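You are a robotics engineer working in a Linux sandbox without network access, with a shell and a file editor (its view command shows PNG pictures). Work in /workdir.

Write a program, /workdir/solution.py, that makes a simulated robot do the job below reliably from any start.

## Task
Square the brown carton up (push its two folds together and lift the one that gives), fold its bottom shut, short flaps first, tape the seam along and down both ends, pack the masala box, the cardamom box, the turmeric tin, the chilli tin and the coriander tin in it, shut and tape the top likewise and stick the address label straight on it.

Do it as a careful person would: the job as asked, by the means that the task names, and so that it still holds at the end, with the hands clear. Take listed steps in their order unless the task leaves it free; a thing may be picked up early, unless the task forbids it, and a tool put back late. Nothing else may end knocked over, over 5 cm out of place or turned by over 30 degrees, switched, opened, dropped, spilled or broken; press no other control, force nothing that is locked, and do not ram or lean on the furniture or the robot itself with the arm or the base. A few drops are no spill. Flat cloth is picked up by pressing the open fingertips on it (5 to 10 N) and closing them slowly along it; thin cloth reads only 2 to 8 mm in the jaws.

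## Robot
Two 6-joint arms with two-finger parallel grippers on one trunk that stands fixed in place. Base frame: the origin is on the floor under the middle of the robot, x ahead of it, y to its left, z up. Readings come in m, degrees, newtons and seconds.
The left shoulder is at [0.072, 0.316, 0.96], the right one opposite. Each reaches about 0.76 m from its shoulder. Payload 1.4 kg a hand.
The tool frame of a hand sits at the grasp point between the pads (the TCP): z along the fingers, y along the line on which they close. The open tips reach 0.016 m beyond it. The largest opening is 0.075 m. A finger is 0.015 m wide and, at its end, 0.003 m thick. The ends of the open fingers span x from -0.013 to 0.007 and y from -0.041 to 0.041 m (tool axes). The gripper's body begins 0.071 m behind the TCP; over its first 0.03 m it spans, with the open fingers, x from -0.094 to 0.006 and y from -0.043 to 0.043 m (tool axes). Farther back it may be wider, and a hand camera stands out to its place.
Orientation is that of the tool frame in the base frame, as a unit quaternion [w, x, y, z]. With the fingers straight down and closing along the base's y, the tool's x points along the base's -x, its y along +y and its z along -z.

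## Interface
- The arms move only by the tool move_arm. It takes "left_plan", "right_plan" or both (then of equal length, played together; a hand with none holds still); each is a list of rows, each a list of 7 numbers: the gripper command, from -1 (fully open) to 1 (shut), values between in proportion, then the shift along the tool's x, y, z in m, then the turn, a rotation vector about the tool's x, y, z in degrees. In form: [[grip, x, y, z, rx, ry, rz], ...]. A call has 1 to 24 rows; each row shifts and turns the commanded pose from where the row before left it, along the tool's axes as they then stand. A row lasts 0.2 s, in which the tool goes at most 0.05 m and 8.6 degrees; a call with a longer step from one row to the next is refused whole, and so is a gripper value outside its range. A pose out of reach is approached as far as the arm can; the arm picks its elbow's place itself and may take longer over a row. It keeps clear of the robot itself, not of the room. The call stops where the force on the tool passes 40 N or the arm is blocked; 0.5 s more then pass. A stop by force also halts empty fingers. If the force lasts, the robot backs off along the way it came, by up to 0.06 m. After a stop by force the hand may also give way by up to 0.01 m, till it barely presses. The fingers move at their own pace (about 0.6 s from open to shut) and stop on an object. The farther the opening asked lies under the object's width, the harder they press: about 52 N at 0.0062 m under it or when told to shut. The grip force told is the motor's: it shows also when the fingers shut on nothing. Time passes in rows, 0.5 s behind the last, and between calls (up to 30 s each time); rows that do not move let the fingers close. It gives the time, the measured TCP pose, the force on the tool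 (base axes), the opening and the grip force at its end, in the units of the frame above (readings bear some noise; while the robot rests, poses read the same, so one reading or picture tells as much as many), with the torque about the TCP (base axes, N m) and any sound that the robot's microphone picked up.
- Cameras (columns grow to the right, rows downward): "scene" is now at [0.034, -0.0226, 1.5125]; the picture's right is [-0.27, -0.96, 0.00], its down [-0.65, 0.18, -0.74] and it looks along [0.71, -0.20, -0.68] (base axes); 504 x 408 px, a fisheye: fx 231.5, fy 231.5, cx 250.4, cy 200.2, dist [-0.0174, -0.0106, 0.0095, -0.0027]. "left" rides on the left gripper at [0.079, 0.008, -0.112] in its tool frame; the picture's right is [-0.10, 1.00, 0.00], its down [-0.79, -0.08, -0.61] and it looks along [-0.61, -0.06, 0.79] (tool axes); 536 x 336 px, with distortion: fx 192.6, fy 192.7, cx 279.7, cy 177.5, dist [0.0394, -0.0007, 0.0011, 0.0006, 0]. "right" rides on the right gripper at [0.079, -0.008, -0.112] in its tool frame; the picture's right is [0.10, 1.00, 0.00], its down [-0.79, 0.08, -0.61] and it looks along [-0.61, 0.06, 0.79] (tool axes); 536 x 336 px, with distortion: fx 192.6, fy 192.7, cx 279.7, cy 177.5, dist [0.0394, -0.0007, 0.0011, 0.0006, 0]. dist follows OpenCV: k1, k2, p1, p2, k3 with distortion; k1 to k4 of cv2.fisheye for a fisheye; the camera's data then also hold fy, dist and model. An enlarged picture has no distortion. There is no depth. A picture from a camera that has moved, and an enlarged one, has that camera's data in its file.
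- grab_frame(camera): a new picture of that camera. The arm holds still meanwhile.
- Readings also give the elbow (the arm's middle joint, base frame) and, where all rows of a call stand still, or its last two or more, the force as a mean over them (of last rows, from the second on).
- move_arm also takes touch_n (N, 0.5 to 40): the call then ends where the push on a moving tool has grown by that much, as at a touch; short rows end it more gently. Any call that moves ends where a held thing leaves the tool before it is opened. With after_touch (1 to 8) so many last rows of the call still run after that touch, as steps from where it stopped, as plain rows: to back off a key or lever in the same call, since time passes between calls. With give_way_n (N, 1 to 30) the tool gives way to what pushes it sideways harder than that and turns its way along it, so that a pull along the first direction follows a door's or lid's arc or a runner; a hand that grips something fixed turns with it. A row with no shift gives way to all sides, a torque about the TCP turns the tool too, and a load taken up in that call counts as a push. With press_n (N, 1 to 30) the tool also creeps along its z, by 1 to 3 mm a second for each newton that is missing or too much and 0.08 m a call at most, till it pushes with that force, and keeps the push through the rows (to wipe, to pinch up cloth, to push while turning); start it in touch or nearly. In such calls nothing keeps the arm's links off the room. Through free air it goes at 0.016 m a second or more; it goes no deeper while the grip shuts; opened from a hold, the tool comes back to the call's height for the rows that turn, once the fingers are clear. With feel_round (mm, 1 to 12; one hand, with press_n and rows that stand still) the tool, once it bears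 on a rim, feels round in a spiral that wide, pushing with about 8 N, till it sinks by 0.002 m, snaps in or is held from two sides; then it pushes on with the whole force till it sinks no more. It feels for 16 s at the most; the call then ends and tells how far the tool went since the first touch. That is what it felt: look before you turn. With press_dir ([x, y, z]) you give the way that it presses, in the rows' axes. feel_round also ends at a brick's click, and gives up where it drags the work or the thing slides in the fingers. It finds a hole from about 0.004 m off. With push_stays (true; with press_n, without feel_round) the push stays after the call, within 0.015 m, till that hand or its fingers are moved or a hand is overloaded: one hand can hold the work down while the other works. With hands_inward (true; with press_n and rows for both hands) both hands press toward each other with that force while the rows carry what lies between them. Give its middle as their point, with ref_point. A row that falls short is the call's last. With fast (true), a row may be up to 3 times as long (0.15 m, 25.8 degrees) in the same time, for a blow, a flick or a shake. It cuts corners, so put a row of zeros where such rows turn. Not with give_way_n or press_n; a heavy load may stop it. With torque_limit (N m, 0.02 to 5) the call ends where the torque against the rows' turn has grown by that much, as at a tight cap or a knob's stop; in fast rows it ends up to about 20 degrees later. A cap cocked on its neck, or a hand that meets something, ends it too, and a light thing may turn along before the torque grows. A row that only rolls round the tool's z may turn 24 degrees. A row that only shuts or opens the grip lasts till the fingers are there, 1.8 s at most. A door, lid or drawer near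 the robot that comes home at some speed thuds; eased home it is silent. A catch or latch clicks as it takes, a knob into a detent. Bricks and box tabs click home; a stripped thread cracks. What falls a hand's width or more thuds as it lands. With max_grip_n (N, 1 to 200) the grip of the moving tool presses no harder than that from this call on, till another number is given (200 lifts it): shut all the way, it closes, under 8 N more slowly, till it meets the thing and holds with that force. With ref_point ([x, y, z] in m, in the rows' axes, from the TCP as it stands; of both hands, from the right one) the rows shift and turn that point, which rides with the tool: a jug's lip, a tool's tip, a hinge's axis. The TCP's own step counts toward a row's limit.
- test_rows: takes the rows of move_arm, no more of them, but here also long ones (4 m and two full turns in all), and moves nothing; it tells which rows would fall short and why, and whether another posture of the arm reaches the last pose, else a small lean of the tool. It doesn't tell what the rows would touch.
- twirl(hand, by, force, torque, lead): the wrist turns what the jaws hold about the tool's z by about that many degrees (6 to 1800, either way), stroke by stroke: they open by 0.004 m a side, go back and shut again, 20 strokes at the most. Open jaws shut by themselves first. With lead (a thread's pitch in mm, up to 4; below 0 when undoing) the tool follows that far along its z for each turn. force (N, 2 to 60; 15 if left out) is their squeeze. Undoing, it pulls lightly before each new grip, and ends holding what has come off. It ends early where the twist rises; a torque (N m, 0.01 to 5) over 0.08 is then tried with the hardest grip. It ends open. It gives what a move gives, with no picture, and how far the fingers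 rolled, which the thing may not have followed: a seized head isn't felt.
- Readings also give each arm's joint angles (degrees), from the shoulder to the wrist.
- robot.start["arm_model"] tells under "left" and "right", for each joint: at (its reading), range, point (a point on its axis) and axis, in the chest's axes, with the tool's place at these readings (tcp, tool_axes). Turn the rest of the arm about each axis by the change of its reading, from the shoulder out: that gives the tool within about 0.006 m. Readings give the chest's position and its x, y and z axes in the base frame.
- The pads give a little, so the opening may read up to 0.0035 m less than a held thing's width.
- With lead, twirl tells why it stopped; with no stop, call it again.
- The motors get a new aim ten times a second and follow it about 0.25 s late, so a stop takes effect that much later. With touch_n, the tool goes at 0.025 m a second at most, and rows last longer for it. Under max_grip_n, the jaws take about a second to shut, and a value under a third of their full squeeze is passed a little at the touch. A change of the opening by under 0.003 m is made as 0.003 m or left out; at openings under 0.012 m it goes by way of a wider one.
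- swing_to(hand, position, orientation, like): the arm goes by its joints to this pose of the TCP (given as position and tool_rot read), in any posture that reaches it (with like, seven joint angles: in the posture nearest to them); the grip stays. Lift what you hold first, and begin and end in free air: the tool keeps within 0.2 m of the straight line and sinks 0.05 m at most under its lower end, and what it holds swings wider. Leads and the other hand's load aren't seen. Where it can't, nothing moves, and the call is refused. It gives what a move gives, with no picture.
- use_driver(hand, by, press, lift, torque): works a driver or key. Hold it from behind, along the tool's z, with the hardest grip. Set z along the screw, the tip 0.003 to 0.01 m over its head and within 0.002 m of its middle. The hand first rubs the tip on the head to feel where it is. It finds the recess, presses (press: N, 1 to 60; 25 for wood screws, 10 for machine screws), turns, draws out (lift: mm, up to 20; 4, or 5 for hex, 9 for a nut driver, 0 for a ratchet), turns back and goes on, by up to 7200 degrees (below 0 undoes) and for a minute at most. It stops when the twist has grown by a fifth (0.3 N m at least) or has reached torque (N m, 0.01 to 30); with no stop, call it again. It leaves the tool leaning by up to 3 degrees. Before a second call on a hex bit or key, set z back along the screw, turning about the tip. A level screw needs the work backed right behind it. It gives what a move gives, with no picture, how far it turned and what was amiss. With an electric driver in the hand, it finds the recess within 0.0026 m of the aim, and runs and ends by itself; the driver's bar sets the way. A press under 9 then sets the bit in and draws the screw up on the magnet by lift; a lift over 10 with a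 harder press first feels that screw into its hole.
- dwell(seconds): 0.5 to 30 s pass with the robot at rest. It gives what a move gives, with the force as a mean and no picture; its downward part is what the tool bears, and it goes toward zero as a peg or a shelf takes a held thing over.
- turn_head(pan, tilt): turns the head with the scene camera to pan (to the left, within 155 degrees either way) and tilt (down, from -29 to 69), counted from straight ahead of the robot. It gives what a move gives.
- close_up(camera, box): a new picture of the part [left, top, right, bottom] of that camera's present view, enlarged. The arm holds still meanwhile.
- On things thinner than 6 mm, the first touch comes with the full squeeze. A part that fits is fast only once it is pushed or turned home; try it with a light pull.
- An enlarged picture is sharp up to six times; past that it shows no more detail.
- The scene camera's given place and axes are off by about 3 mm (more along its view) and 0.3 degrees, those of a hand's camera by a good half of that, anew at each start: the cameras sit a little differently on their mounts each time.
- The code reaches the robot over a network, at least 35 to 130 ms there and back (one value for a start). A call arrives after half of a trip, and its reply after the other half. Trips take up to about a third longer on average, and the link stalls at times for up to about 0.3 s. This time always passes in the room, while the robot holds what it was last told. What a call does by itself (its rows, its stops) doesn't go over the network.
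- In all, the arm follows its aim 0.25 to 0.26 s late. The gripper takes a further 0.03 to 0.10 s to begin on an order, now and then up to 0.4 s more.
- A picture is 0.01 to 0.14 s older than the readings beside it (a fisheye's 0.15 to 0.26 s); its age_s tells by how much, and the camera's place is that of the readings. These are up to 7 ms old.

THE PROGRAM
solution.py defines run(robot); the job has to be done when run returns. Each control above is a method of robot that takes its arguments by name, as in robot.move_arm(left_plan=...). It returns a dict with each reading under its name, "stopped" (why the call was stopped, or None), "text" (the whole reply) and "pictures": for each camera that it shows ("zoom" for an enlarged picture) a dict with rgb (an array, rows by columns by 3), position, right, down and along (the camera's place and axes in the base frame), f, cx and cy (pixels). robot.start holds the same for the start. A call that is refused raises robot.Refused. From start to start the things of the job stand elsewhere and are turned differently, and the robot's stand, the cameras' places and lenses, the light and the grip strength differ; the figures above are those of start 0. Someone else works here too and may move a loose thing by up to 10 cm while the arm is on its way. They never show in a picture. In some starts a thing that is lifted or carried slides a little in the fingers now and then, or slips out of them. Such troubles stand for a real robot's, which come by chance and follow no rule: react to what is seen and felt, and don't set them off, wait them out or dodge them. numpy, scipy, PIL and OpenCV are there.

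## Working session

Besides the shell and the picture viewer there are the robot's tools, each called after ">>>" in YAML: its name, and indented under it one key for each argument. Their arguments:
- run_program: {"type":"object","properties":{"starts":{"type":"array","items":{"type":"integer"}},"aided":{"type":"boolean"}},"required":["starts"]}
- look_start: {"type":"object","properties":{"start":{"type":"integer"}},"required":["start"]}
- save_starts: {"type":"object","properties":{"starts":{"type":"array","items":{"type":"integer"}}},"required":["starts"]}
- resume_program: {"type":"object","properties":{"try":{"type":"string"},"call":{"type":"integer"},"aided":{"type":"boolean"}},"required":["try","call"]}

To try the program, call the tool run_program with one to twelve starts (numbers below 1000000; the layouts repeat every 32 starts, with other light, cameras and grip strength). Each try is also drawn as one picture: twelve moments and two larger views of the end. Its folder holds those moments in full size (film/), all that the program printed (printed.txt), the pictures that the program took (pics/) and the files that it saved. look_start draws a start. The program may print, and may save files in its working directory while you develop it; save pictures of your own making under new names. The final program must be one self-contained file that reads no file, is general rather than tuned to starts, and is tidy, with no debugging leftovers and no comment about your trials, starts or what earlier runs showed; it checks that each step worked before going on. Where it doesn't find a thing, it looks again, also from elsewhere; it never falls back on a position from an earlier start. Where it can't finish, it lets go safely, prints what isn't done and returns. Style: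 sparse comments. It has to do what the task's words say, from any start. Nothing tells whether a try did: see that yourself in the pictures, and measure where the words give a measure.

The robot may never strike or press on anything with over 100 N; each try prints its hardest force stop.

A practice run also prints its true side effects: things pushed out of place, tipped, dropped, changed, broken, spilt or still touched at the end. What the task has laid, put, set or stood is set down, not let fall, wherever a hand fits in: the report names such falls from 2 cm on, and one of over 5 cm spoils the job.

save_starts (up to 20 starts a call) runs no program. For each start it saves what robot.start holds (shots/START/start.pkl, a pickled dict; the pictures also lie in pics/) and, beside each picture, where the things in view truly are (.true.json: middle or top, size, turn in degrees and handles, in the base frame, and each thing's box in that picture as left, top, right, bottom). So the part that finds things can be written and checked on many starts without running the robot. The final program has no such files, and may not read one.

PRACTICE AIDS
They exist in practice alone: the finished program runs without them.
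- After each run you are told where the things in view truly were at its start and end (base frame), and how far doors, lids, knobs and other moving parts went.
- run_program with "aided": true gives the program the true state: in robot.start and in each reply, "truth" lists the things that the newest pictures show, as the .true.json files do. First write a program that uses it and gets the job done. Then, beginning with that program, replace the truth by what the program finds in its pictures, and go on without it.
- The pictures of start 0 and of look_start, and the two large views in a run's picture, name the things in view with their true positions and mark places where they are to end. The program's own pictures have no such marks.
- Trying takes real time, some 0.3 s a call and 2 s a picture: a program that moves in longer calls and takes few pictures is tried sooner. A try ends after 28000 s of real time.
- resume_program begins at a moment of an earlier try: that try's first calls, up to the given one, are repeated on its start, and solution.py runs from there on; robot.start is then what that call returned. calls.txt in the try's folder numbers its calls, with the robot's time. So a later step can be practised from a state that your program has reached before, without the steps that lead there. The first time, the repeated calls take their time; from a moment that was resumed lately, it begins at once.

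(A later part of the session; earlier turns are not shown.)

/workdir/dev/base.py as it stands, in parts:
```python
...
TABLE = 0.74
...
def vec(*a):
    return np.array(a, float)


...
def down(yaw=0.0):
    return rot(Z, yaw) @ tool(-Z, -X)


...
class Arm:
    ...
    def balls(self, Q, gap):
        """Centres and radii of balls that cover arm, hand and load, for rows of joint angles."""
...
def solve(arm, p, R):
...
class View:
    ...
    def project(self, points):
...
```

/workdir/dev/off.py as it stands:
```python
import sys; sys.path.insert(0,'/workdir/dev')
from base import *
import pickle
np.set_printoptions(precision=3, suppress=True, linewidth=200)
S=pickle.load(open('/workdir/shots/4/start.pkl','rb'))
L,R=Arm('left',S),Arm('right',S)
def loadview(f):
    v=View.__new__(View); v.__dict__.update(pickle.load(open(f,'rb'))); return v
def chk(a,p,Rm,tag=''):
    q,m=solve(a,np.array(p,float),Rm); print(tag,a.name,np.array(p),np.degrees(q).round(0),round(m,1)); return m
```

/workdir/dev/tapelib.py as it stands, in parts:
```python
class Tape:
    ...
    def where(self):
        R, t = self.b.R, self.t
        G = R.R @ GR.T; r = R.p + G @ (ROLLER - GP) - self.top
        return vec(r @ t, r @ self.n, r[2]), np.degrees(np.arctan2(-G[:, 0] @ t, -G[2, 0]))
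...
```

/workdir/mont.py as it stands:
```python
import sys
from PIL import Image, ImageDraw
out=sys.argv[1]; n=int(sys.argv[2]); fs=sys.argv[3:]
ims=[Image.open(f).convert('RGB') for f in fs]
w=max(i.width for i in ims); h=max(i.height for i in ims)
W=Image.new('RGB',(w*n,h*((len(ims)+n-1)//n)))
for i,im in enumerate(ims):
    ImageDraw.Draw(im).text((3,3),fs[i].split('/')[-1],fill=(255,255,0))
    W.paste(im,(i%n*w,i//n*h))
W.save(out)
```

>>> run_program:
  starts: [32,33,34,37,41,45,47,49,53,56,61,63]
  aided: true

```text
start 32: the program ran to its end; ended at 12 s after 8 calls; force stops 0; side effects: none; picture: runs/063_start32/film.png
truly, at the start (base frame, m): masala box middle [0.46, 0.426, 0.758], turned 59.0 degrees; brown carton inside top [0.485, 0.128, 0.818], turned -104.0 degrees; cardamom box middle [0.586, 0.473, 0.758], turned -104.0 degrees; turmeric tin middle [0.677, 0.32, 0.76], turned 44.0 degrees; chilli tin middle [0.341, 0.356, 0.76], turned -115.0 degrees; coriander tin middle [0.684, 0.105, 0.76], turned -145.0 degrees; address label middle [0.406, -0.443, 0.815], turned -112.0 degrees; label feeder middle [0.43, -0.453, 0.777], turned -112.0 degrees; red tape gun middle [0.538, -0.281, 0.769], turned 2.0 degrees; brown carton right bottom flap middle [0.401, -0.042, 0.744], turned to -0.0 degrees (shut 90.0, open 0.0); brown carton right wall middle [0.484, -0.062, 0.744], turned to 2.0 degrees (shut 90.0, open 0.0); brown carton back bottom flap middle [0.406, -0.007, 0.751], turned to 0.0 degrees (shut 90.0, open 0.0)
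truly, at the end (base frame, m): masala box middle [0.46, 0.426, 0.758], turned 59.0 degrees; brown carton inside top [0.485, 0.128, 0.818], turned -104.0 degrees; cardamom box middle [0.586, 0.473, 0.758], turned -104.0 degrees; chilli tin middle [0.341, 0.356, 0.76], turned -115.0 degrees; coriander tin middle [0.684, 0.105, 0.76], turned -145.0 degrees; address label middle [0.406, -0.443, 0.815], turned -112.0 degrees
truly, parts that move: brown carton right bottom flap turns from 90 (shut) to 0 (open) degrees: -0 at the start, -0 to -0 on the way, -0 at the end; brown carton right wall turns from 90 (shut) to 0 (open) degrees: 2 at the start, 2 to 2 on the way, 2 at the end; brown carton back bottom flap turns from 90 (shut) to 0 (open) degrees: 0 at the start, 0 to 0 on the way, 0 at the end

start 33: the program ran to its end; ended at 16 s after 9 calls; force stops 0; side effects: none; picture: runs/063_start33/film.png
truly, at the start (base frame, m): brown carton middle [0.354, 0.114, 0.742], turned -67.0 degrees; masala box middle [0.6, 0.451, 0.758], turned 135.0 degrees; brown carton inside top [0.312, 0.096, 0.818], turned -67.0 degrees; cardamom box middle [0.317, 0.455, 0.758], turned -159.0 degrees; turmeric tin middle [0.444, 0.369, 0.76], turned 114.0 degrees; chilli tin middle [0.361, 0.55, 0.76], turned -108.0 degrees; coriander tin middle [0.413, 0.284, 0.76], turned -9.0 degrees; address label middle [0.345, -0.41, 0.815], turned -82.0 degrees; brown carton front bottom flap middle [0.272, 0.079, 0.742], turned to 0.0 degrees (shut 90.0, open 0.0); brown carton left bottom flap middle [0.262, 0.113, 0.748], turned to 0.0 degrees (shut 90.0, open 0.0); brown carton back bottom flap middle [0.33, -0.059, 0.751], turned to 0.0 degrees (shut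 90.0, open 0.0); brown carton left wall middle [0.34, 0.146, 0.748], turned to 2.0 degrees (shut 90.0, open 0.0); brown carton back wall middle [0.412, -0.024, 0.751], turned to 178.0 degrees (shut 90.0, open 0.0); brown carton front top flap middle [0.435, 0.148, 0.742], turned to 0.0 degrees (shut 90.0, open 0.0); brown carton left top flap middle [0.418, 0.179, 0.748], turned to 0.0 degrees (shut 90.0, open 0.0); brown carton back top flap middle [0.494, 0.01, 0.751], turned to 0.0 degrees (shut 90.0, open 0.0)
truly, at the end (base frame, m): brown carton middle [0.354, 0.114, 0.742], turned -67.0 degrees; masala box middle [0.6, 0.451, 0.758], turned 135.0 degrees; brown carton inside top [0.312, 0.096, 0.818], turned -67.0 degrees; cardamom box middle [0.317, 0.455, 0.758], turned -159.0 degrees; turmeric tin middle [0.444, 0.369, 0.76], turned 114.0 degrees; chilli tin middle [0.361, 0.55, 0.76], turned -108.0 degrees; coriander tin middle [0.413, 0.284, 0.76], turned -9.0 degrees; address label middle [0.345, -0.41, 0.815], turned -82.0 degrees; label feeder middle [0.37, -0.406, 0.777], turned -82.0 degrees
truly, parts that move: brown carton front bottom flap turns from 90 (shut) to 0 (open) degrees: 0 at the start, 0 to 0 on the way, 0 at the end; brown carton left bottom flap turns from 90 (shut) to 0 (open) degrees: 0 at the start, 0 to 0 on the way, 0 at the end; brown carton back bottom flap turns from 90 (shut) to 0 (open) degrees: 0 at the start, 0 to 0 on the way, 0 at the end; brown carton left wall turns from 90 (shut) to 0 (open) degrees: 2 at the start, 2 to 2 on the way, 2 at the end; brown carton back wall turns from 90 (shut) to 0 (open) degrees: 178 at the start, 178 to 178 on the way, 178 at the end; brown carton front top flap turns from 90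 (shut) to 0 (open) degrees: 0 at the start, 0 to 0 on the way, 0 at the end; brown carton left top flap turns from 90 (shut) to 0 (open) degrees: 0 at the start, 0 to 0 on the way, 0 at the end; brown carton back top flap turns from 90 (shut) to 0 (open) degrees: 0 at the start, 0 to 0 on the way, 0 at the end
   [t=10.9] the right forearm leant on something, up to 34 N: 
   [t=10.9] STOP stopped in row 12 (right hand): the arm was blocked (forearm on something outside); the commanded pose is now the measured one

start 34: the program ran to its end; ended at 11 s after 8 calls; force stops 0; side effects: none; picture: runs/063_start34/film.png
truly, at the start (base frame, m): masala box middle [0.378, 0.426, 0.758], turned -6.0 degrees; brown carton inside top [0.456, 0.168, 0.818], turned -120.0 degrees; cardamom box middle [0.659, 0.379, 0.758], turned -106.0 degrees; turmeric tin middle [0.619, 0.585, 0.76], turned 94.0 degrees; chilli tin middle [0.512, 0.554, 0.76], turned -97.0 degrees; coriander tin middle [0.548, 0.383, 0.76], turned 50.0 degrees; address label middle [0.397, -0.371, 0.815], turned -89.0 degrees; label feeder middle [0.423, -0.37, 0.777], turned -89.0 degrees; red tape gun middle [0.488, -0.181, 0.769], turned 2.0 degrees; brown carton right top flap middle [0.477, -0.057, 0.744], turned to -0.0 degrees (shut 90.0, open 0.0); brown carton right wall middle [0.403, -0.016, 0.744], turned to 2.0 degrees (shut 90.0, open 0.0); brown carton back top flap middle [0.498, -0.029, 0.751], turned to 0.0 degrees (shut 90.0, open 0.0); brown carton right bottom flap middle [0.33, 0.027, 0.744], turned to -0.0 degrees (shut 90.0, open 0.0); brown carton back wall middle [0.421, 0.015, 0.751], turned to 178.0 degrees (shut 90.0, open 0.0)
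truly, at the end (base frame, m): masala box middle [0.378, 0.426, 0.758], turned -6.0 degrees; brown carton inside top [0.456, 0.168, 0.818], turned -120.0 degrees; cardamom box middle [0.659, 0.379, 0.758], turned -106.0 degrees; turmeric tin middle [0.619, 0.585, 0.76], turned 94.0 degrees; chilli tin middle [0.512, 0.554, 0.76], turned -97.0 degrees; coriander tin middle [0.548, 0.383, 0.76], turned 50.0 degrees; address label middle [0.397, -0.371, 0.815], turned -89.0 degrees; label feeder middle [0.423, -0.37, 0.777], turned -89.0 degrees
truly, parts that move: brown carton right top flap turns from 90 (shut) to 0 (open) degrees: -0 at the start, -0 to -0 on the way, -0 at the end; brown carton right wall turns from 90 (shut) to 0 (open) degrees: 2 at the start, 2 to 2 on the way, 2 at the end; brown carton back top flap turns from 90 (shut) to 0 (open) degrees: 0 at the start, 0 to 0 on the way, 0 at the end; brown carton right bottom flap turns from 90 (shut) to 0 (open) degrees: -0 at the start, -0 to -0 on the way, -0 at the end; brown carton back wall turns from 90 (shut) to 0 (open) degrees: 178 at the start, 178 to 178 on the way, 178 at the end
   [t=5.8] the right forearm leant on something, up to 39 N: 
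   [t=5.8] STOP stopped in row 12 (right hand): the arm was blocked (forearm on something outside); the commanded pose is now the measured one

start 37: the program ran to its end; ended at 14 s after 9 calls; force stops 0; side effects: none; picture: runs/063_start37/film.png
truly, at the start (base frame, m): brown carton middle [0.434, 0.035, 0.742], turned -76.0 degrees; masala box middle [0.543, 0.263, 0.758], turned 146.0 degrees; brown carton inside top [0.391, 0.025, 0.818], turned -76.0 degrees; cardamom box middle [0.637, 0.371, 0.758], turned -158.0 degrees; turmeric tin middle [0.398, 0.257, 0.76], turned 32.0 degrees; chilli tin middle [0.363, 0.367, 0.76], turned 143.0 degrees; coriander tin middle [0.716, 0.237, 0.76], turned -154.0 degrees; address label middle [0.404, -0.446, 0.815], turned -85.0 degrees; brown carton back bottom flap middle [0.383, -0.131, 0.751], turned to 0.0 degrees (shut 90.0, open 0.0); brown carton front bottom flap middle [0.348, 0.015, 0.742], turned to 0.0 degrees (shut 90.0, open 0.0); brown carton left bottom flap middle [0.344, 0.05, 0.748], turned to 0.0 degrees (shut 90.0, open 0.0); brown carton back wall middle [0.469, -0.11, 0.751], turned to 178.0 degrees (shut 90.0, open 0.0); brown carton left wall middle [0.426, 0.07, 0.748], turned to 2.0 degrees (shut 90.0, open 0.0); brown carton back top flap middle [0.556, -0.09, 0.751], turned to 0.0 degrees (shut 90.0, open 0.0); brown carton front top flap middle [0.521, 0.056, 0.742], turned to 0.0 degrees (shut 90.0, open 0.0); brown carton left top flap middle [0.509, 0.089, 0.748], turned to 0.0 degrees (shut 90.0, open 0.0)
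truly, at the end (base frame, m): brown carton middle [0.434, 0.035, 0.742], turned -76.0 degrees; masala box middle [0.543, 0.263, 0.758], turned 146.0 degrees; brown carton inside top [0.391, 0.025, 0.818], turned -76.0 degrees; cardamom box middle [0.637, 0.371, 0.758], turned -158.0 degrees; turmeric tin middle [0.398, 0.257, 0.76], turned 32.0 degrees; chilli tin middle [0.363, 0.367, 0.76], turned 143.0 degrees; address label middle [0.404, -0.446, 0.815], turned -85.0 degrees
truly, parts that move: brown carton back bottom flap turns from 90 (shut) to 0 (open) degrees: 0 at the start, 0 to 0 on the way, 0 at the end; brown carton front bottom flap turns from 90 (shut) to 0 (open) degrees: 0 at the start, 0 to 0 on the way, 0 at the end; brown carton left bottom flap turns from 90 (shut) to 0 (open) degrees: 0 at the start, 0 to 0 on the way, 0 at the end; brown carton back wall turns from 90 (shut) to 0 (open) degrees: 178 at the start, 178 to 178 on the way, 178 at the end; brown carton left wall turns from 90 (shut) to 0 (open) degrees: 2 at the start, 2 to 2 on the way, 2 at the end; brown carton back top flap turns from 90 (shut) to 0 (open) degrees: 0 at the start, 0 to 0 on the way, 0 at the end; brown carton front top flap turns from 90 (shut) to 0 (open) degrees: 0 at the start, 0 to 0 on the way, 0 at the end; brown carton left top flap turns from 90 (shut) to 0 (open) degrees: 0 at the start, 0 to 0 on the way, 0 at the end

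start 41: the program ran to its end; ended at 17 s after 9 calls; force stops 0; side effects: none; picture: runs/063_start41/film.png
truly, at the start (base frame, m): brown carton middle [0.349, 0.067, 0.742], turned -60.0 degrees; masala box middle [0.557, 0.134, 0.758], turned -92.0 degrees; brown carton inside top [0.31, 0.045, 0.818], turned -60.0 degrees; cardamom box middle [0.511, 0.26, 0.758], turned 78.0 degrees; turmeric tin middle [0.226, 0.338, 0.76], turned 32.0 degrees; chilli tin middle [0.391, 0.3, 0.76], turned 45.0 degrees; coriander tin middle [0.252, 0.466, 0.76], turned -110.0 degrees; address label middle [0.325, -0.476, 0.815], turned -81.0 degrees; brown carton front bottom flap middle [0.272, 0.023, 0.742], turned to 0.0 degrees (shut 90.0, open 0.0); brown carton left bottom flap middle [0.258, 0.056, 0.748], turned to 0.0 degrees (shut 90.0, open 0.0); brown carton back bottom flap middle [0.345, -0.107, 0.751], turned to 0.0 degrees (shut 90.0, open 0.0); brown carton left wall middle [0.332, 0.098, 0.748], turned to 2.0 degrees (shut 90.0, open 0.0); brown carton back wall middle [0.423, -0.063, 0.751], turned to 178.0 degrees (shut 90.0, open 0.0); brown carton left top flap middle [0.405, 0.14, 0.748], turned to 0.0 degrees (shut 90.0, open 0.0); brown carton front top flap middle [0.426, 0.111, 0.742], turned to 0.0 degrees (shut 90.0, open 0.0); brown carton back top flap middle [0.5, -0.019, 0.751], turned to 0.0 degrees (shut 90.0, open 0.0)
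truly, at the end (base frame, m): brown carton middle [0.349, 0.067, 0.742], turned -60.0 degrees; masala box middle [0.557, 0.134, 0.758], turned -92.0 degrees; brown carton inside top [0.31, 0.045, 0.818], turned -60.0 degrees; cardamom box middle [0.511, 0.26, 0.758], turned 78.0 degrees; turmeric tin middle [0.226, 0.338, 0.76], turned 32.0 degrees; chilli tin middle [0.391, 0.3, 0.76], turned 45.0 degrees; coriander tin middle [0.252, 0.466, 0.76], turned -110.0 degrees; address label middle [0.325, -0.476, 0.815], turned -81.0 degrees; label feeder middle [0.351, -0.472, 0.777], turned -81.0 degrees
truly, parts that move: brown carton front bottom flap turns from 90 (shut) to 0 (open) degrees: 0 at the start, 0 to 0 on the way, 0 at the end; brown carton left bottom flap turns from 90 (shut) to 0 (open) degrees: 0 at the start, 0 to 0 on the way, 0 at the end; brown carton back bottom flap turns from 90 (shut) to 0 (open) degrees: 0 at the start, 0 to 0 on the way, 0 at the end; brown carton left wall turns from 90 (shut) to 0 (open) degrees: 2 at the start, 2 to 2 on the way, 2 at the end; brown carton back wall turns from 90 (shut) to 0 (open) degrees: 178 at the start, 178 to 178 on the way, 178 at the end; brown carton left top flap turns from 90 (shut) to 0 (open) degrees: 0 at the start, 0 to 0 on the way, 0 at the end; brown carton front top flap turns from 90 (shut) to 0 (open) degrees: 0 at the start, 0 to 0 on the way, 0 at the end; brown carton back top flap turns from 90 (shut) to 0 (open) degrees: 0 at the start, 0 to 0 on the way, 0 at the end

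start 45: the program ran to its end; ended at 11 s after 8 calls; force stops 0; side effects: none; picture: runs/063_start45/film.png
truly, at the start (base frame, m): brown carton middle [0.515, 0.125, 0.742], turned -90.0 degrees; masala box middle [0.437, 0.509, 0.758], turned 112.0 degrees; brown carton inside top [0.47, 0.125, 0.818], turned -90.0 degrees; cardamom box middle [0.701, 0.23, 0.758], turned 124.0 degrees; turmeric tin middle [0.415, 0.367, 0.76], turned -147.0 degrees; chilli tin middle [0.555, 0.395, 0.76], turned -81.0 degrees; coriander tin middle [0.689, 0.036, 0.76], turned -8.0 degrees; address label middle [0.505, -0.38, 0.815], turned -90.0 degrees; label feeder middle [0.531, -0.38, 0.777], turned -90.0 degrees; red tape gun middle [0.538, -0.231, 0.769], turned 2.0 degrees; brown carton right bottom flap middle [0.43, -0.06, 0.744], turned to -0.0 degrees (shut 90.0, open 0.0); brown carton back bottom flap middle [0.426, -0.025, 0.751], turned to 0.0 degrees (shut 90.0, open 0.0)
truly, at the end (base frame, m): brown carton middle [0.515, 0.125, 0.742], turned -90.0 degrees; masala box middle [0.437, 0.509, 0.758], turned 112.0 degrees; brown carton inside top [0.47, 0.125, 0.818], turned -90.0 degrees; turmeric tin middle [0.415, 0.367, 0.76], turned -147.0 degrees; chilli tin middle [0.555, 0.395, 0.76], turned -81.0 degrees; coriander tin middle [0.689, 0.036, 0.76], turned -8.0 degrees; address label middle [0.505, -0.38, 0.815], turned -90.0 degrees
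truly, parts that move: brown carton right bottom flap turns from 90 (shut) to 0 (open) degrees: -0 at the start, -0 to -0 on the way, -0 at the end; brown carton back bottom flap turns from 90 (shut) to 0 (open) degrees: 0 at the start, 0 to 0 on the way, 0 at the end
   [t=6.3] the right forearm leant on something, up to 24 N: 
   [t=6.3] STOP stopped in row 14 (right hand): the arm was blocked; the commanded pose is now the measured one
   [t=7.5] the right forearm leant on something, up to 11 N:

start 47: the program ran to its end; ended at 15 s after 9 calls; force stops 0; side effects: none; picture: runs/063_start47/film.png
truly, at the start (base frame, m): brown carton middle [0.431, 0.067, 0.742], turned -58.0 degrees; masala box middle [0.636, 0.187, 0.758], turned -135.0 degrees; brown carton inside top [0.394, 0.043, 0.818], turned -58.0 degrees; cardamom box middle [0.438, 0.385, 0.758], turned -70.0 degrees; turmeric tin middle [0.299, 0.347, 0.76], turned -52.0 degrees; chilli tin middle [0.423, 0.284, 0.76], turned -41.0 degrees; coriander tin middle [0.345, 0.448, 0.76], turned 140.0 degrees; address label middle [0.458, -0.487, 0.815], turned -112.0 degrees; brown carton front bottom flap middle [0.356, 0.02, 0.742], turned to 0.0 degrees (shut 90.0, open 0.0); brown carton left bottom flap middle [0.341, 0.051, 0.748], turned to 0.0 degrees (shut 90.0, open 0.0); brown carton back bottom flap middle [0.436, -0.107, 0.751], turned to 0.0 degrees (shut 90.0, open 0.0); brown carton left wall middle [0.413, 0.096, 0.748], turned to 2.0 degrees (shut 90.0, open 0.0); brown carton back wall middle [0.511, -0.06, 0.751], turned to 178.0 degrees (shut 90.0, open 0.0); brown carton left top flap middle [0.485, 0.142, 0.748], turned to 0.0 degrees (shut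 90.0, open 0.0); brown carton front top flap middle [0.507, 0.114, 0.742], turned to 0.0 degrees (shut 90.0, open 0.0); brown carton back top flap middle [0.586, -0.013, 0.751], turned to 0.0 degrees (shut 90.0, open 0.0)
truly, at the end (base frame, m): brown carton middle [0.431, 0.067, 0.742], turned -58.0 degrees; masala box middle [0.636, 0.187, 0.758], turned -135.0 degrees; cardamom box middle [0.438, 0.385, 0.758], turned -70.0 degrees; turmeric tin middle [0.299, 0.347, 0.76], turned -52.0 degrees; chilli tin middle [0.423, 0.284, 0.76], turned -41.0 degrees; coriander tin middle [0.345, 0.448, 0.76], turned 140.0 degrees; address label middle [0.458, -0.487, 0.815], turned -112.0 degrees
truly, parts that move: brown carton front bottom flap turns from 90 (shut) to 0 (open) degrees: 0 at the start, 0 to 0 on the way, 0 at the end; brown carton left bottom flap turns from 90 (shut) to 0 (open) degrees: 0 at the start, 0 to 0 on the way, 0 at the end; brown carton back bottom flap turns from 90 (shut) to 0 (open) degrees: 0 at the start, 0 to 0 on the way, 0 at the end; brown carton left wall turns from 90 (shut) to 0 (open) degrees: 2 at the start, 2 to 2 on the way, 2 at the end; brown carton back wall turns from 90 (shut) to 0 (open) degrees: 178 at the start, 178 to 178 on the way, 178 at the end; brown carton left top flap turns from 90 (shut) to 0 (open) degrees: 0 at the start, 0 to 0 on the way, 0 at the end; brown carton front top flap turns from 90 (shut) to 0 (open) degrees: 0 at the start, 0 to 0 on the way, 0 at the end; brown carton back top flap turns from 90 (shut) to 0 (open) degrees: 0 at the start, 0 to 0 on the way, 0 at the end

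start 49: the program ran to its end; ended at 17 s after 9 calls; force stops 0; side effects: none; picture: runs/063_start49/film.png
truly, at the start (base frame, m): brown carton middle [0.465, 0.025, 0.742], turned -90.0 degrees; masala box middle [0.57, 0.201, 0.758], turned -77.0 degrees; brown carton inside top [0.42, 0.025, 0.818], turned -90.0 degrees; cardamom box middle [0.698, 0.267, 0.758], turned -117.0 degrees; turmeric tin middle [0.371, 0.303, 0.76], turned 104.0 degrees; chilli tin middle [0.678, 0.163, 0.76], turned -179.0 degrees; coriander tin middle [0.449, 0.427, 0.76], turned 6.0 degrees; address label middle [0.455, -0.48, 0.815], turned -90.0 degrees; brown carton back bottom flap middle [0.376, -0.125, 0.751], turned to 0.0 degrees (shut 90.0, open 0.0); brown carton left bottom flap middle [0.38, 0.06, 0.748], turned to 0.0 degrees (shut 90.0, open 0.0); brown carton front bottom flap middle [0.376, 0.025, 0.742], turned to 0.0 degrees (shut 90.0, open 0.0); brown carton left wall middle [0.465, 0.06, 0.748], turned to 2.0 degrees (shut 90.0, open 0.0); brown carton back wall middle [0.465, -0.125, 0.751], turned to 178.0 degrees (shut 90.0, open 0.0); brown carton left top flap middle [0.55, 0.06, 0.748], turned to 0.0 degrees (shut 90.0, open 0.0); brown carton front top flap middle [0.554, 0.025, 0.742], turned to 0.0 degrees (shut 90.0, open 0.0); brown carton back top flap middle [0.554, -0.125, 0.751], turned to 0.0 degrees (shut 90.0, open 0.0)
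truly, at the end (base frame, m): brown carton middle [0.465, 0.025, 0.742], turned -90.0 degrees; masala box middle [0.57, 0.201, 0.758], turned -77.0 degrees; brown carton inside top [0.42, 0.025, 0.818], turned -90.0 degrees; cardamom box middle [0.698, 0.267, 0.758], turned -117.0 degrees; turmeric tin middle [0.371, 0.303, 0.76], turned 104.0 degrees; chilli tin middle [0.678, 0.163, 0.76], turned -179.0 degrees; coriander tin middle [0.449, 0.427, 0.76], turned 6.0 degrees; address label middle [0.455, -0.48, 0.815], turned -90.0 degrees
truly, parts that move: brown carton back bottom flap turns from 90 (shut) to 0 (open) degrees: 0 at the start, 0 to 0 on the way, 0 at the end; brown carton left bottom flap turns from 90 (shut) to 0 (open) degrees: 0 at the start, 0 to 0 on the way, 0 at the end; brown carton front bottom flap turns from 90 (shut) to 0 (open) degrees: 0 at the start, 0 to 0 on the way, 0 at the end; brown carton left wall turns from 90 (shut) to 0 (open) degrees: 2 at the start, 2 to 2 on the way, 2 at the end; brown carton back wall turns from 90 (shut) to 0 (open) degrees: 178 at the start, 178 to 178 on the way, 178 at the end; brown carton left top flap turns from 90 (shut) to 0 (open) degrees: 0 at the start, 0 to 0 on the way, 0 at the end; brown carton front top flap turns from 90 (shut) to 0 (open) degrees: 0 at the start, 0 to 0 on the way, 0 at the end; brown carton back top flap turns from 90 (shut) to 0 (open) degrees: 0 at the start, 0 to 0 on the way, 0 at the end

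start 53: the program ran to its end; ended at 12 s after 8 calls; force stops 0; side effects: none; picture: runs/063_start53/film.png
truly, at the start (base frame, m): brown carton middle [0.375, 0.081, 0.742], turned -13.0 degrees; masala box middle [0.499, 0.587, 0.758], turned 155.0 degrees; brown carton inside top [0.365, 0.037, 0.818], turned -13.0 degrees; cardamom box middle [0.339, 0.391, 0.758], turned 91.0 degrees; turmeric tin middle [0.5, 0.338, 0.76], turned -35.0 degrees; chilli tin middle [0.597, 0.399, 0.76], turned -106.0 degrees; coriander tin middle [0.247, 0.606, 0.76], turned -8.0 degrees; address label middle [0.324, -0.373, 0.815], turned -89.0 degrees; label feeder middle [0.35, -0.372, 0.777], turned -89.0 degrees; red tape gun middle [0.388, -0.181, 0.769], turned 2.0 degrees; brown carton left top flap middle [0.36, 0.172, 0.748], turned to 0.0 degrees (shut 90.0, open 0.0); brown carton front top flap middle [0.395, 0.167, 0.742], turned to 0.0 degrees (shut 90.0, open 0.0); brown carton left wall middle [0.34, 0.089, 0.748], turned to 2.0 degrees (shut 90.0, open 0.0); brown carton front bottom flap middle [0.355, -0.006, 0.742], turned to 0.0 degrees (shut 90.0, open 0.0); brown carton left bottom flap middle [0.321, 0.006, 0.748], turned to 0.0 degrees (shut 90.0, open 0.0); brown carton back bottom flap middle [0.501, -0.039, 0.751], turned to 0.0 degrees (shut 90.0, open 0.0)
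truly, at the end (base frame, m): brown carton middle [0.375, 0.081, 0.742], turned -13.0 degrees; masala box middle [0.499, 0.587, 0.758], turned 155.0 degrees; brown carton inside top [0.365, 0.037, 0.818], turned -13.0 degrees; cardamom box middle [0.339, 0.391, 0.758], turned 91.0 degrees; turmeric tin middle [0.5, 0.338, 0.76], turned -35.0 degrees; chilli tin middle [0.597, 0.399, 0.76], turned -106.0 degrees; coriander tin middle [0.247, 0.606, 0.76], turned -8.0 degrees; address label middle [0.324, -0.373, 0.815], turned -89.0 degrees; label feeder middle [0.35, -0.372, 0.777], turned -89.0 degrees; red tape gun middle [0.388, -0.181, 0.769], turned 2.0 degrees
truly, parts that move: brown carton left top flap turns from 90 (shut) to 0 (open) degrees: 0 at the start, 0 to 0 on the way, 0 at the end; brown carton front top flap turns from 90 (shut) to 0 (open) degrees: 0 at the start, 0 to 0 on the way, 0 at the end; brown carton left wall turns from 90 (shut) to 0 (open) degrees: 2 at the start, 2 to 2 on the way, 2 at the end; brown carton front bottom flap turns from 90 (shut) to 0 (open) degrees: 0 at the start, 0 to 0 on the way, 0 at the end; brown carton left bottom flap turns from 90 (shut) to 0 (open) degrees: 0 at the start, 0 to 0 on the way, 0 at the end; brown carton back bottom flap turns from 90 (shut) to 0 (open) degrees: 0 at the start, 0 to 0 on the way, 0 at the end; brown carton right bottom flap turns from 90 (shut) to 0 (open) degrees: -0 at the start, -0 to -0 on the way, -0 at the end
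   [t=7.2] the right forearm leant on something, up to 22 N: 
   [t=7.2] STOP stopped in row 12 (right hand): the arm was blocked (forearm on something outside); the commanded pose is now the measured one

start 56: the program ran to its end; ended at 18 s after 9 calls; force stops 0; side effects: none; picture: runs/063_start56/film.png
truly, at the start (base frame, m): masala box middle [0.337, 0.451, 0.758], turned 41.0 degrees; brown carton inside top [0.366, 0.141, 0.818], turned -104.0 degrees; cardamom box middle [0.614, 0.327, 0.758], turned -95.0 degrees; turmeric tin middle [0.431, 0.306, 0.76], turned -154.0 degrees; chilli tin middle [0.251, 0.238, 0.76], turned -153.0 degrees; coriander tin middle [0.609, 0.196, 0.76], turned 167.0 degrees; address label middle [0.268, -0.523, 0.815], turned -61.0 degrees; brown carton back bottom flap middle [0.287, 0.006, 0.751], turned to 0.0 degrees (shut 90.0, open 0.0); brown carton back wall middle [0.373, -0.016, 0.751], turned to 178.0 degrees (shut 90.0, open 0.0); brown carton left bottom flap middle [0.336, 0.184, 0.748], turned to 0.0 degrees (shut 90.0, open 0.0); brown carton front bottom flap middle [0.323, 0.151, 0.742], turned to 0.0 degrees (shut 90.0, open 0.0); brown carton back top flap middle [0.459, -0.037, 0.751], turned to 0.0 degrees (shut 90.0, open 0.0); brown carton left wall middle [0.418, 0.164, 0.748], turned to 2.0 degrees (shut 90.0, open 0.0); brown carton front top flap middle [0.496, 0.108, 0.742], turned to 0.0 degrees (shut 90.0, open 0.0); brown carton left top flap middle [0.5, 0.143, 0.748], turned to 0.0 degrees (shut 90.0, open 0.0); red tape gun middle [0.388, -0.331, 0.769], turned 2.0 degrees
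truly, at the end (base frame, m): masala box middle [0.337, 0.451, 0.758], turned 41.0 degrees; brown carton inside top [0.366, 0.141, 0.818], turned -104.0 degrees; cardamom box middle [0.614, 0.327, 0.758], turned -95.0 degrees; turmeric tin middle [0.431, 0.306, 0.76], turned -154.0 degrees; chilli tin middle [0.251, 0.238, 0.76], turned -153.0 degrees; coriander tin middle [0.609, 0.196, 0.76], turned 167.0 degrees; address label middle [0.268, -0.523, 0.815], turned -61.0 degrees; label feeder middle [0.291, -0.51, 0.777], turned -61.0 degrees
truly, parts that move: brown carton back bottom flap turns from 90 (shut) to 0 (open) degrees: 0 at the start, 0 to 0 on the way, 0 at the end; brown carton back wall turns from 90 (shut) to 0 (open) degrees: 178 at the start, 178 to 178 on the way, 178 at the end; brown carton left bottom flap turns from 90 (shut) to 0 (open) degrees: 0 at the start, 0 to 0 on the way, 0 at the end; brown carton front bottom flap turns from 90 (shut) to 0 (open) degrees: 0 at the start, 0 to 0 on the way, 0 at the end; brown carton back top flap turns from 90 (shut) to 0 (open) degrees: 0 at the start, 0 to 0 on the way, 0 at the end; brown carton left wall turns from 90 (shut) to 0 (open) degrees: 2 at the start, 2 to 2 on the way, 2 at the end; brown carton front top flap turns from 90 (shut) to 0 (open) degrees: 0 at the start, 0 to 0 on the way, 0 at the end; brown carton left top flap turns from 90 (shut) to 0 (open) degrees: 0 at the start, 0 to 0 on the way, 0 at the end

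start 61: the program ran to its end; ended at 15 s after 9 calls; force stops 0; side effects: none; picture: runs/063_start61/film.png
truly, at the start (base frame, m): brown carton middle [0.298, 0.12, 0.742], turned -76.0 degrees; masala box middle [0.3, 0.31, 0.758], turned 92.0 degrees; brown carton inside top [0.255, 0.109, 0.818], turned -76.0 degrees; cardamom box middle [0.491, 0.519, 0.758], turned 115.0 degrees; turmeric tin middle [0.254, 0.464, 0.76], turned -127.0 degrees; chilli tin middle [0.347, 0.406, 0.76], turned 68.0 degrees; coriander tin middle [0.534, 0.29, 0.76], turned -107.0 degrees; address label middle [0.29, -0.395, 0.815], turned -110.0 degrees; brown carton back bottom flap middle [0.249, -0.047, 0.751], turned to 0.0 degrees (shut 90.0, open 0.0); brown carton back wall middle [0.335, -0.025, 0.751], turned to 178.0 degrees (shut 90.0, open 0.0); brown carton front bottom flap middle [0.212, 0.098, 0.742], turned to 0.0 degrees (shut 90.0, open 0.0); brown carton back top flap middle [0.421, -0.003, 0.751], turned to 0.0 degrees (shut 90.0, open 0.0); brown carton left bottom flap middle [0.207, 0.133, 0.748], turned to 0.0 degrees (shut 90.0, open 0.0); brown carton left wall middle [0.289, 0.154, 0.748], turned to 2.0 degrees (shut 90.0, open 0.0); brown carton front top flap middle [0.384, 0.142, 0.742], turned to 0.0 degrees (shut 90.0, open 0.0); brown carton left top flap middle [0.372, 0.175, 0.748], turned to 0.0 degrees (shut 90.0, open 0.0)
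truly, at the end (base frame, m): brown carton middle [0.298, 0.12, 0.742], turned -76.0 degrees; masala box middle [0.3, 0.31, 0.758], turned 92.0 degrees; brown carton inside top [0.255, 0.109, 0.818], turned -76.0 degrees; cardamom box middle [0.491, 0.519, 0.758], turned 115.0 degrees; turmeric tin middle [0.254, 0.464, 0.76], turned -127.0 degrees; chilli tin middle [0.347, 0.406, 0.76], turned 68.0 degrees; coriander tin middle [0.534, 0.29, 0.76], turned -107.0 degrees; address label middle [0.29, -0.395, 0.815], turned -110.0 degrees; label feeder middle [0.315, -0.403, 0.777], turned -110.0 degrees
truly, parts that move: brown carton back bottom flap turns from 90 (shut) to 0 (open) degrees: 0 at the start, 0 to 0 on the way, 0 at the end; brown carton back wall turns from 90 (shut) to 0 (open) degrees: 178 at the start, 178 to 178 on the way, 178 at the end; brown carton front bottom flap turns from 90 (shut) to 0 (open) degrees: 0 at the start, 0 to 0 on the way, 0 at the end; brown carton back top flap turns from 90 (shut) to 0 (open) degrees: 0 at the start, 0 to 0 on the way, 0 at the end; brown carton left bottom flap turns from 90 (shut) to 0 (open) degrees: 0 at the start, 0 to 0 on the way, 0 at the end; brown carton left wall turns from 90 (shut) to 0 (open) degrees: 2 at the start, 2 to 2 on the way, 2 at the end; brown carton front top flap turns from 90 (shut) to 0 (open) degrees: 0 at the start, 0 to 0 on the way, 0 at the end; brown carton left top flap turns from 90 (shut) to 0 (open) degrees: 0 at the start, 0 to 0 on the way, 0 at the end
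   [t=10.4] the right forearm leant on something, up to 22 N: 
   [t=10.4] STOP stopped in row 12 (right hand): the arm was blocked; the commanded pose is now the measured one
   [t=11.6] the right forearm leant on something, up to 11 N: 
   [t=15.4] the right forearm leant on something, up to 5 N:

start 63: the program ran to its end; ended at 15 s after 9 calls; force stops 0; side effects: none; picture: runs/063_start63/film.png
truly, at the start (base frame, m): brown carton middle [0.439, 0.12, 0.742], turned -95.0 degrees; masala box middle [0.59, 0.315, 0.758], turned 6.0 degrees; brown carton inside top [0.395, 0.124, 0.818], turned -95.0 degrees; cardamom box middle [0.351, 0.406, 0.758], turned -150.0 degrees; turmeric tin middle [0.683, 0.197, 0.76], turned 160.0 degrees; chilli tin middle [0.461, 0.328, 0.76], turned 172.0 degrees; coriander tin middle [0.496, 0.436, 0.76], turned 145.0 degrees; address label middle [0.439, -0.518, 0.815], turned -77.0 degrees; brown carton back bottom flap middle [0.337, -0.021, 0.751], turned to 0.0 degrees (shut 90.0, open 0.0); brown carton back wall middle [0.425, -0.029, 0.751], turned to 178.0 degrees (shut 90.0, open 0.0); brown carton front bottom flap middle [0.351, 0.128, 0.742], turned to 0.0 degrees (shut 90.0, open 0.0); brown carton left bottom flap middle [0.358, 0.163, 0.748], turned to 0.0 degrees (shut 90.0, open 0.0); brown carton back top flap middle [0.514, -0.038, 0.751], turned to 0.0 degrees (shut 90.0, open 0.0); brown carton left wall middle [0.443, 0.155, 0.748], turned to 2.0 degrees (shut 90.0, open 0.0); brown carton front top flap middle [0.528, 0.112, 0.742], turned to 0.0 degrees (shut 90.0, open 0.0); brown carton left top flap middle [0.527, 0.147, 0.748], turned to 0.0 degrees (shut 90.0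, open 0.0)
truly, at the end (base frame, m): brown carton middle [0.439, 0.12, 0.742], turned -95.0 degrees; brown carton inside top [0.395, 0.124, 0.818], turned -95.0 degrees; cardamom box middle [0.351, 0.406, 0.758], turned -150.0 degrees; coriander tin middle [0.496, 0.436, 0.76], turned 145.0 degrees; address label middle [0.439, -0.518, 0.815], turned -77.0 degrees
truly, parts that move: brown carton back bottom flap turns from 90 (shut) to 0 (open) degrees: 0 at the start, 0 to 0 on the way, 0 at the end; brown carton back wall turns from 90 (shut) to 0 (open) degrees: 178 at the start, 178 to 178 on the way, 178 at the end; brown carton front bottom flap turns from 90 (shut) to 0 (open) degrees: 0 at the start, 0 to 0 on the way, 0 at the end; brown carton left bottom flap turns from 90 (shut) to 0 (open) degrees: 0 at the start, 0 to 0 on the way, 0 at the end; brown carton back top flap turns from 90 (shut) to 0 (open) degrees: 0 at the start, 0 to 0 on the way, 0 at the end; brown carton left wall turns from 90 (shut) to 0 (open) degrees: 2 at the start, 2 to 2 on the way, 2 at the end; brown carton front top flap turns from 90 (shut) to 0 (open) degrees: 0 at the start, 0 to 0 on the way, 0 at the end; brown carton left top flap turns from 90 (shut) to 0 (open) degrees: 0 at the start, 0 to 0 on the way, 0 at the end
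```

```bash
cd /workdir; ls runs/063_start34 runs/063_start34/film; tail -5 runs/063_start34/calls.txt | cut -c1-300; python3 mont.py /tmp/m.png 4 $(for s in 34 45 61; do echo runs/063_start$s/p0[1234]*.png; done)
```

```text
runs/063_start34:
calls.txt
film
film.png
p01_all.pkl
p01_all.png
p02_left.pkl
p02_left.png
p03_mid.pkl
p03_mid.png
p04_right.pkl
p04_right.png
pics
printed.txt
solution.py
state.pkl
truth.json

runs/063_start34/film:
00_0s.png
01_0s.png
02_6s.png
03_6s.png
04_6s.png
05_6s.png
06_7s.png
07_7s.png
08_7s.png
09_7s.png
10_11s.png
11_11s.png
4 7.1 s grab_frame
5 7.3 s close_up
6 7.5 s close_up
7 7.7 s close_up
8 10.7 s turn_head
```

View /tmp/m.png

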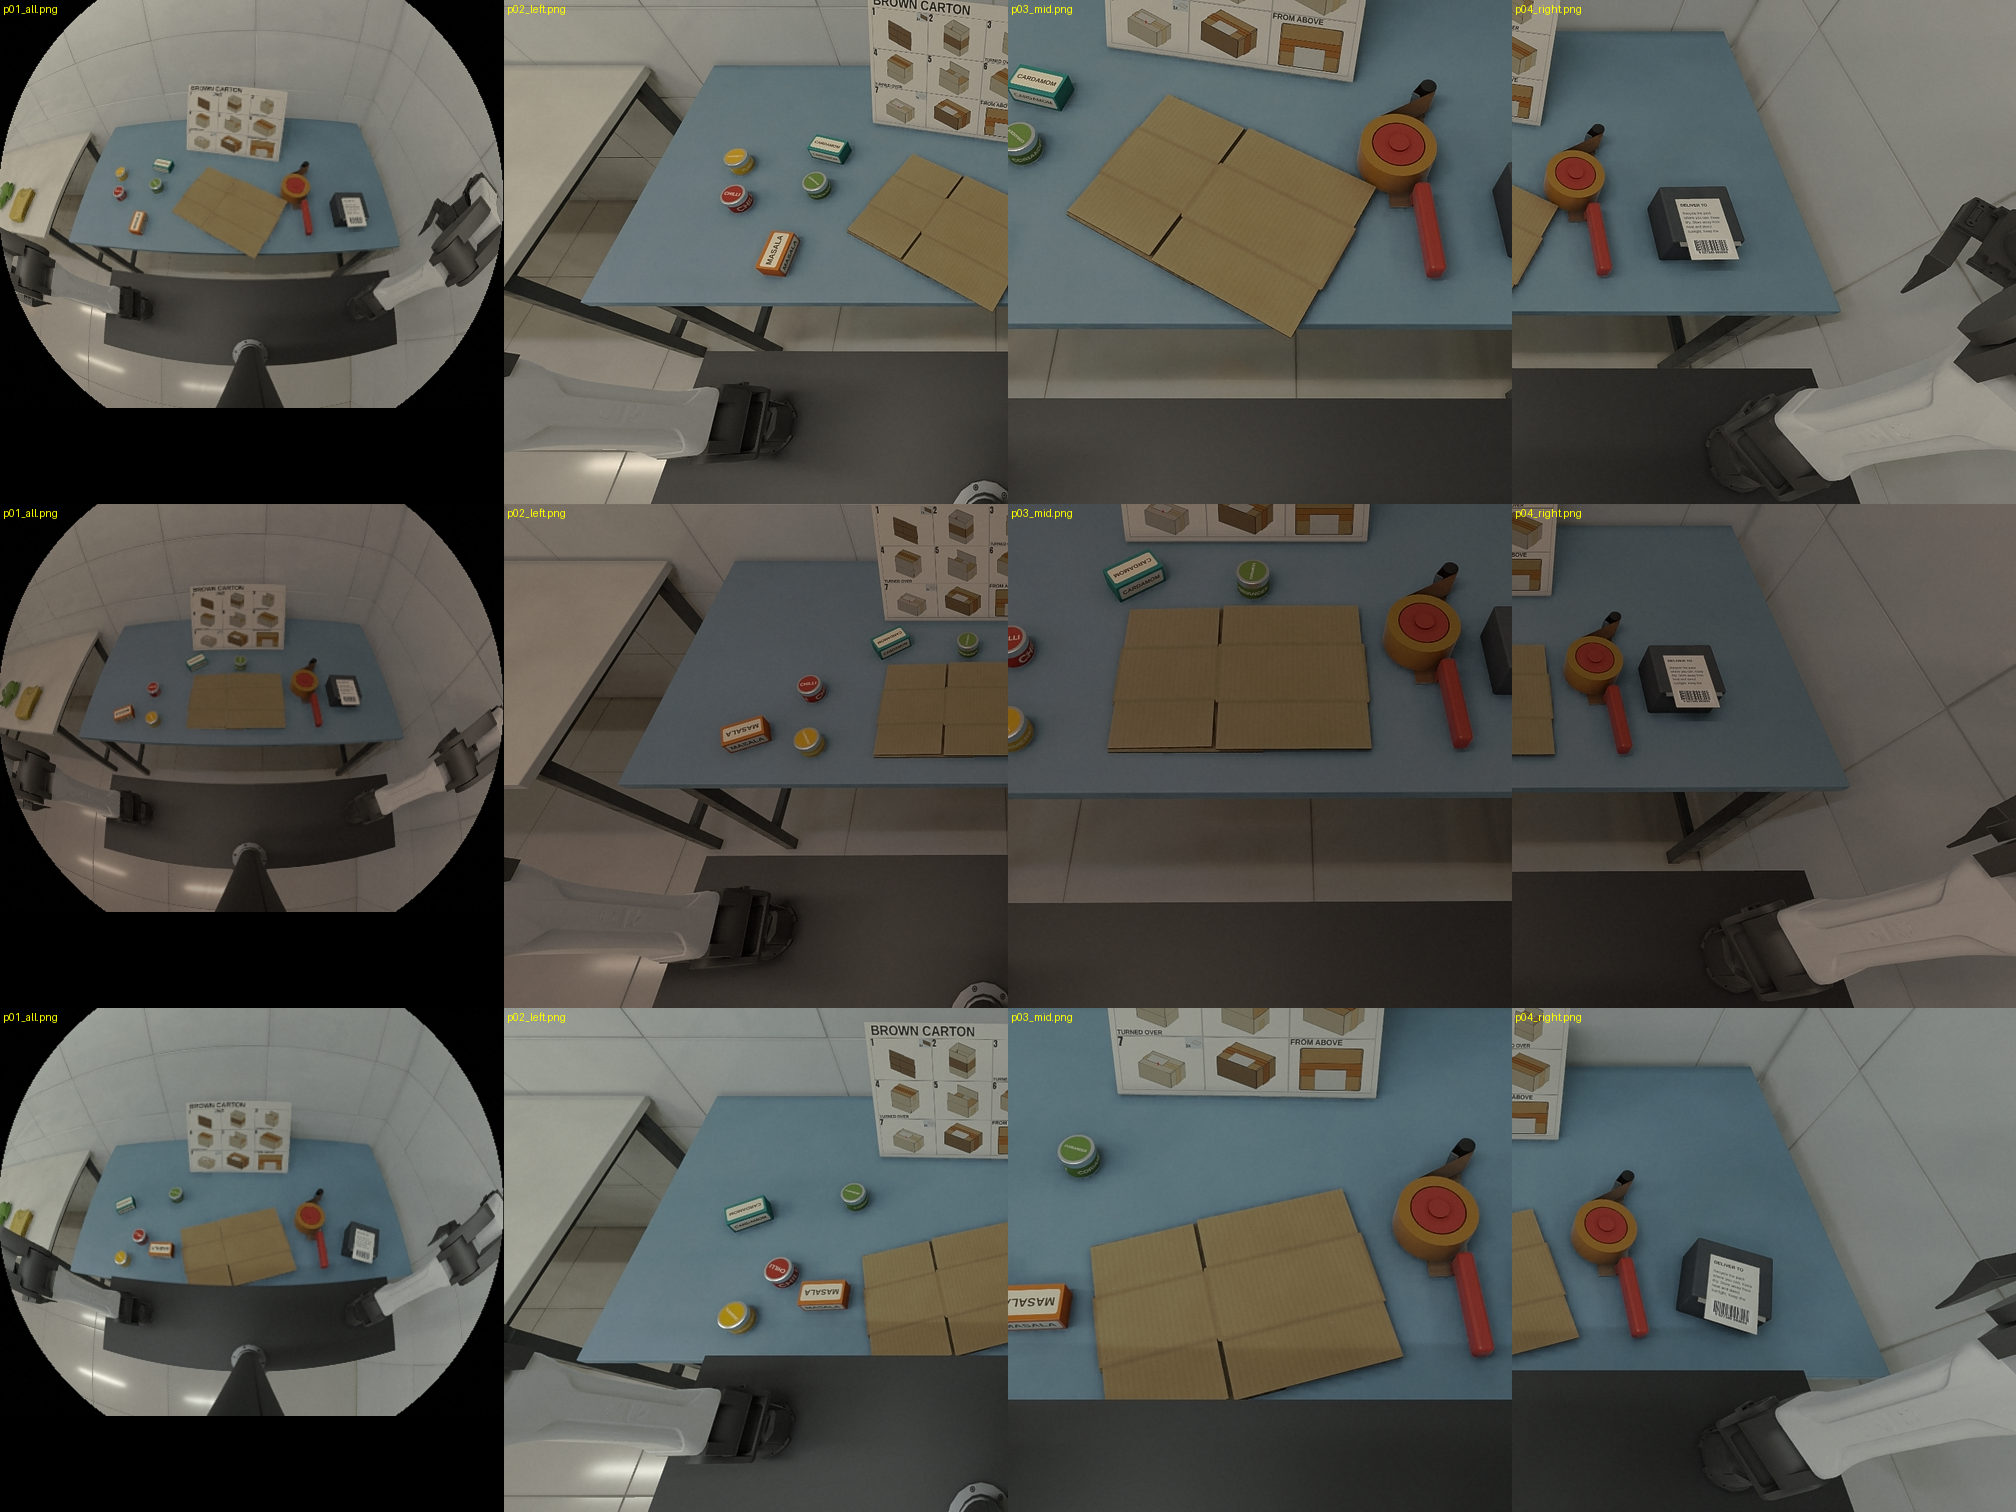

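```bash
cd /workdir/dev; cat > t20.py <<'E'
from off import *
import glob, json
for d in sorted(glob.glob('/workdir/runs/063_*')):
    v=loadview(d+'/p01_all.pkl')
    xs,ys=np.arange(0.1,1.2,0.004),np.arange(-1,1,0.004)
    P=np.stack([*np.meshgrid(xs,ys,indexing='ij'),np.full((len(xs),len(ys)),TABLE)],-1)
    uv=v.project(P).astype(np.float32); im=cv2.remap(v.rgb,uv[...,0],uv[...,1],cv2.INTER_LINEAR).astype(float)
    blue=(im[...,2]>1.2*im[...,0])&(im[...,2]>40)
    rx=np.where(blue.sum(1)>60)[0]; ry=np.where(blue.sum(0)>60)[0]
    st=pickle.load(open(d+'/state.pkl','rb')); k=list(st)[-1]
    p=np.array(k[2]); Rm=st[k][0][1][1]; q,m=solve(R,p,Rm); c,r=R.balls(q,0.075)
    print(d[-3:],xs[rx[[0,-1]]],ys[ry[[0,-1]]],np.median(im[blue],0),p,(c[0,:,1]-r).min().round(3), np.argmin(c[0,:,1]-r)-len(r))
for y,z in((0.46,0.97),(0.48,0.97),(0.44,0.95),(0.42,0.95)):
  q,m=solve(R,vec(0.06,-y,z),down(-90)); c,r=R.balls(q,0.075); print(y,np.degrees(q).round(),m,(c[0,:,1]-r).min().round(3),(c[0,:,1]+r).max().round(3))
E
python3 t20.py; grep -h -o '"right_position[^]]*]' /dev/null; python3 - <<'E'
import pickle,numpy as np
print(np.array([pickle.load(open(f'/workdir/shots/{s}/start.pkl','rb'))['right_position'] for s in range(32)]).round(2).tolist())
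E
```

```text
t32 [0.324 1.04 ] [-0.684  0.692] [ 82.  96. 104.] [ 0.039 -0.582  0.989] -0.682 -50
t33 [0.232 0.956] [-0.64   0.756] [ 85. 105. 111.] [ 0.194 -0.566  0.987] -0.67 -54
t34 [0.276 0.996] [-0.592  0.556] [ 82. 101. 107.] [ 0.21  -0.519  0.976] -0.626 -56
t37 [0.28  0.988] [-0.68 -0.26] [ 83.  98. 104.] [ 0.041 -0.581  0.989] -0.68 -50
t41 [0.188 0.896] [-0.692  0.692] [ 86. 104. 112.] [ 0.04  -0.581  0.989] -0.681 -50
[[0.3, -0.39, 0.98], [0.27, 0.03, 0.96], [0.27, -0.0, 0.96], [0.27, -0.01, 0.96], [0.3, -0.38, 0.98], [0.29, -0.41, 0.95], [0.32, -0.11, 0.96], [0.27, -0.03, 0.96], [0.29, -0.41, 0.95], [0.27, -0.01, 0.96], [0.27, -0.06, 0.96], [0.28, -0.42, 0.95], [0.27, -0.05, 1.0], [0.3, -0.39, 0.95], [0.3, -0.38, 0.95], [0.3, -0.39, 0.95], [0.27, -0.05, 0.96], [0.32, -0.09, 0.96], [0.27, -0.02, 0.96], [0.3, -0.38, 0.95], [0.3, -0.39, 0.98], [0.27, 0.04, 0.96], [0.27, -0.02, 0.96], [0.31, -0.37, 0.95], [0.27, -0.0, 0.96], [0.29, -0.41, 0.95], [0.29, -0.41, 0.95], [0.31, -0.35, 0.95], [0.3, -0.39, 0.95], [0.27, 0.03, 0.96], [0.33, -0.08, 0.96], [0.27, -0.0, 0.96]]Traceback (most recent call last):
  File "/workdir/dev/t20.py", line 12, in <module>
    print(d[-3:],xs[rx[[0,-1]]],ys[ry[[0,-1]]],np.median(im[blue],0),p,(c[0,:,1]-r).min().round(3), np.argmin(c[0,:,1]-r)-len(r))
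                    ~~^^^^^^^^
IndexError: index 0 is out of bounds for axis 0 with size 0
```

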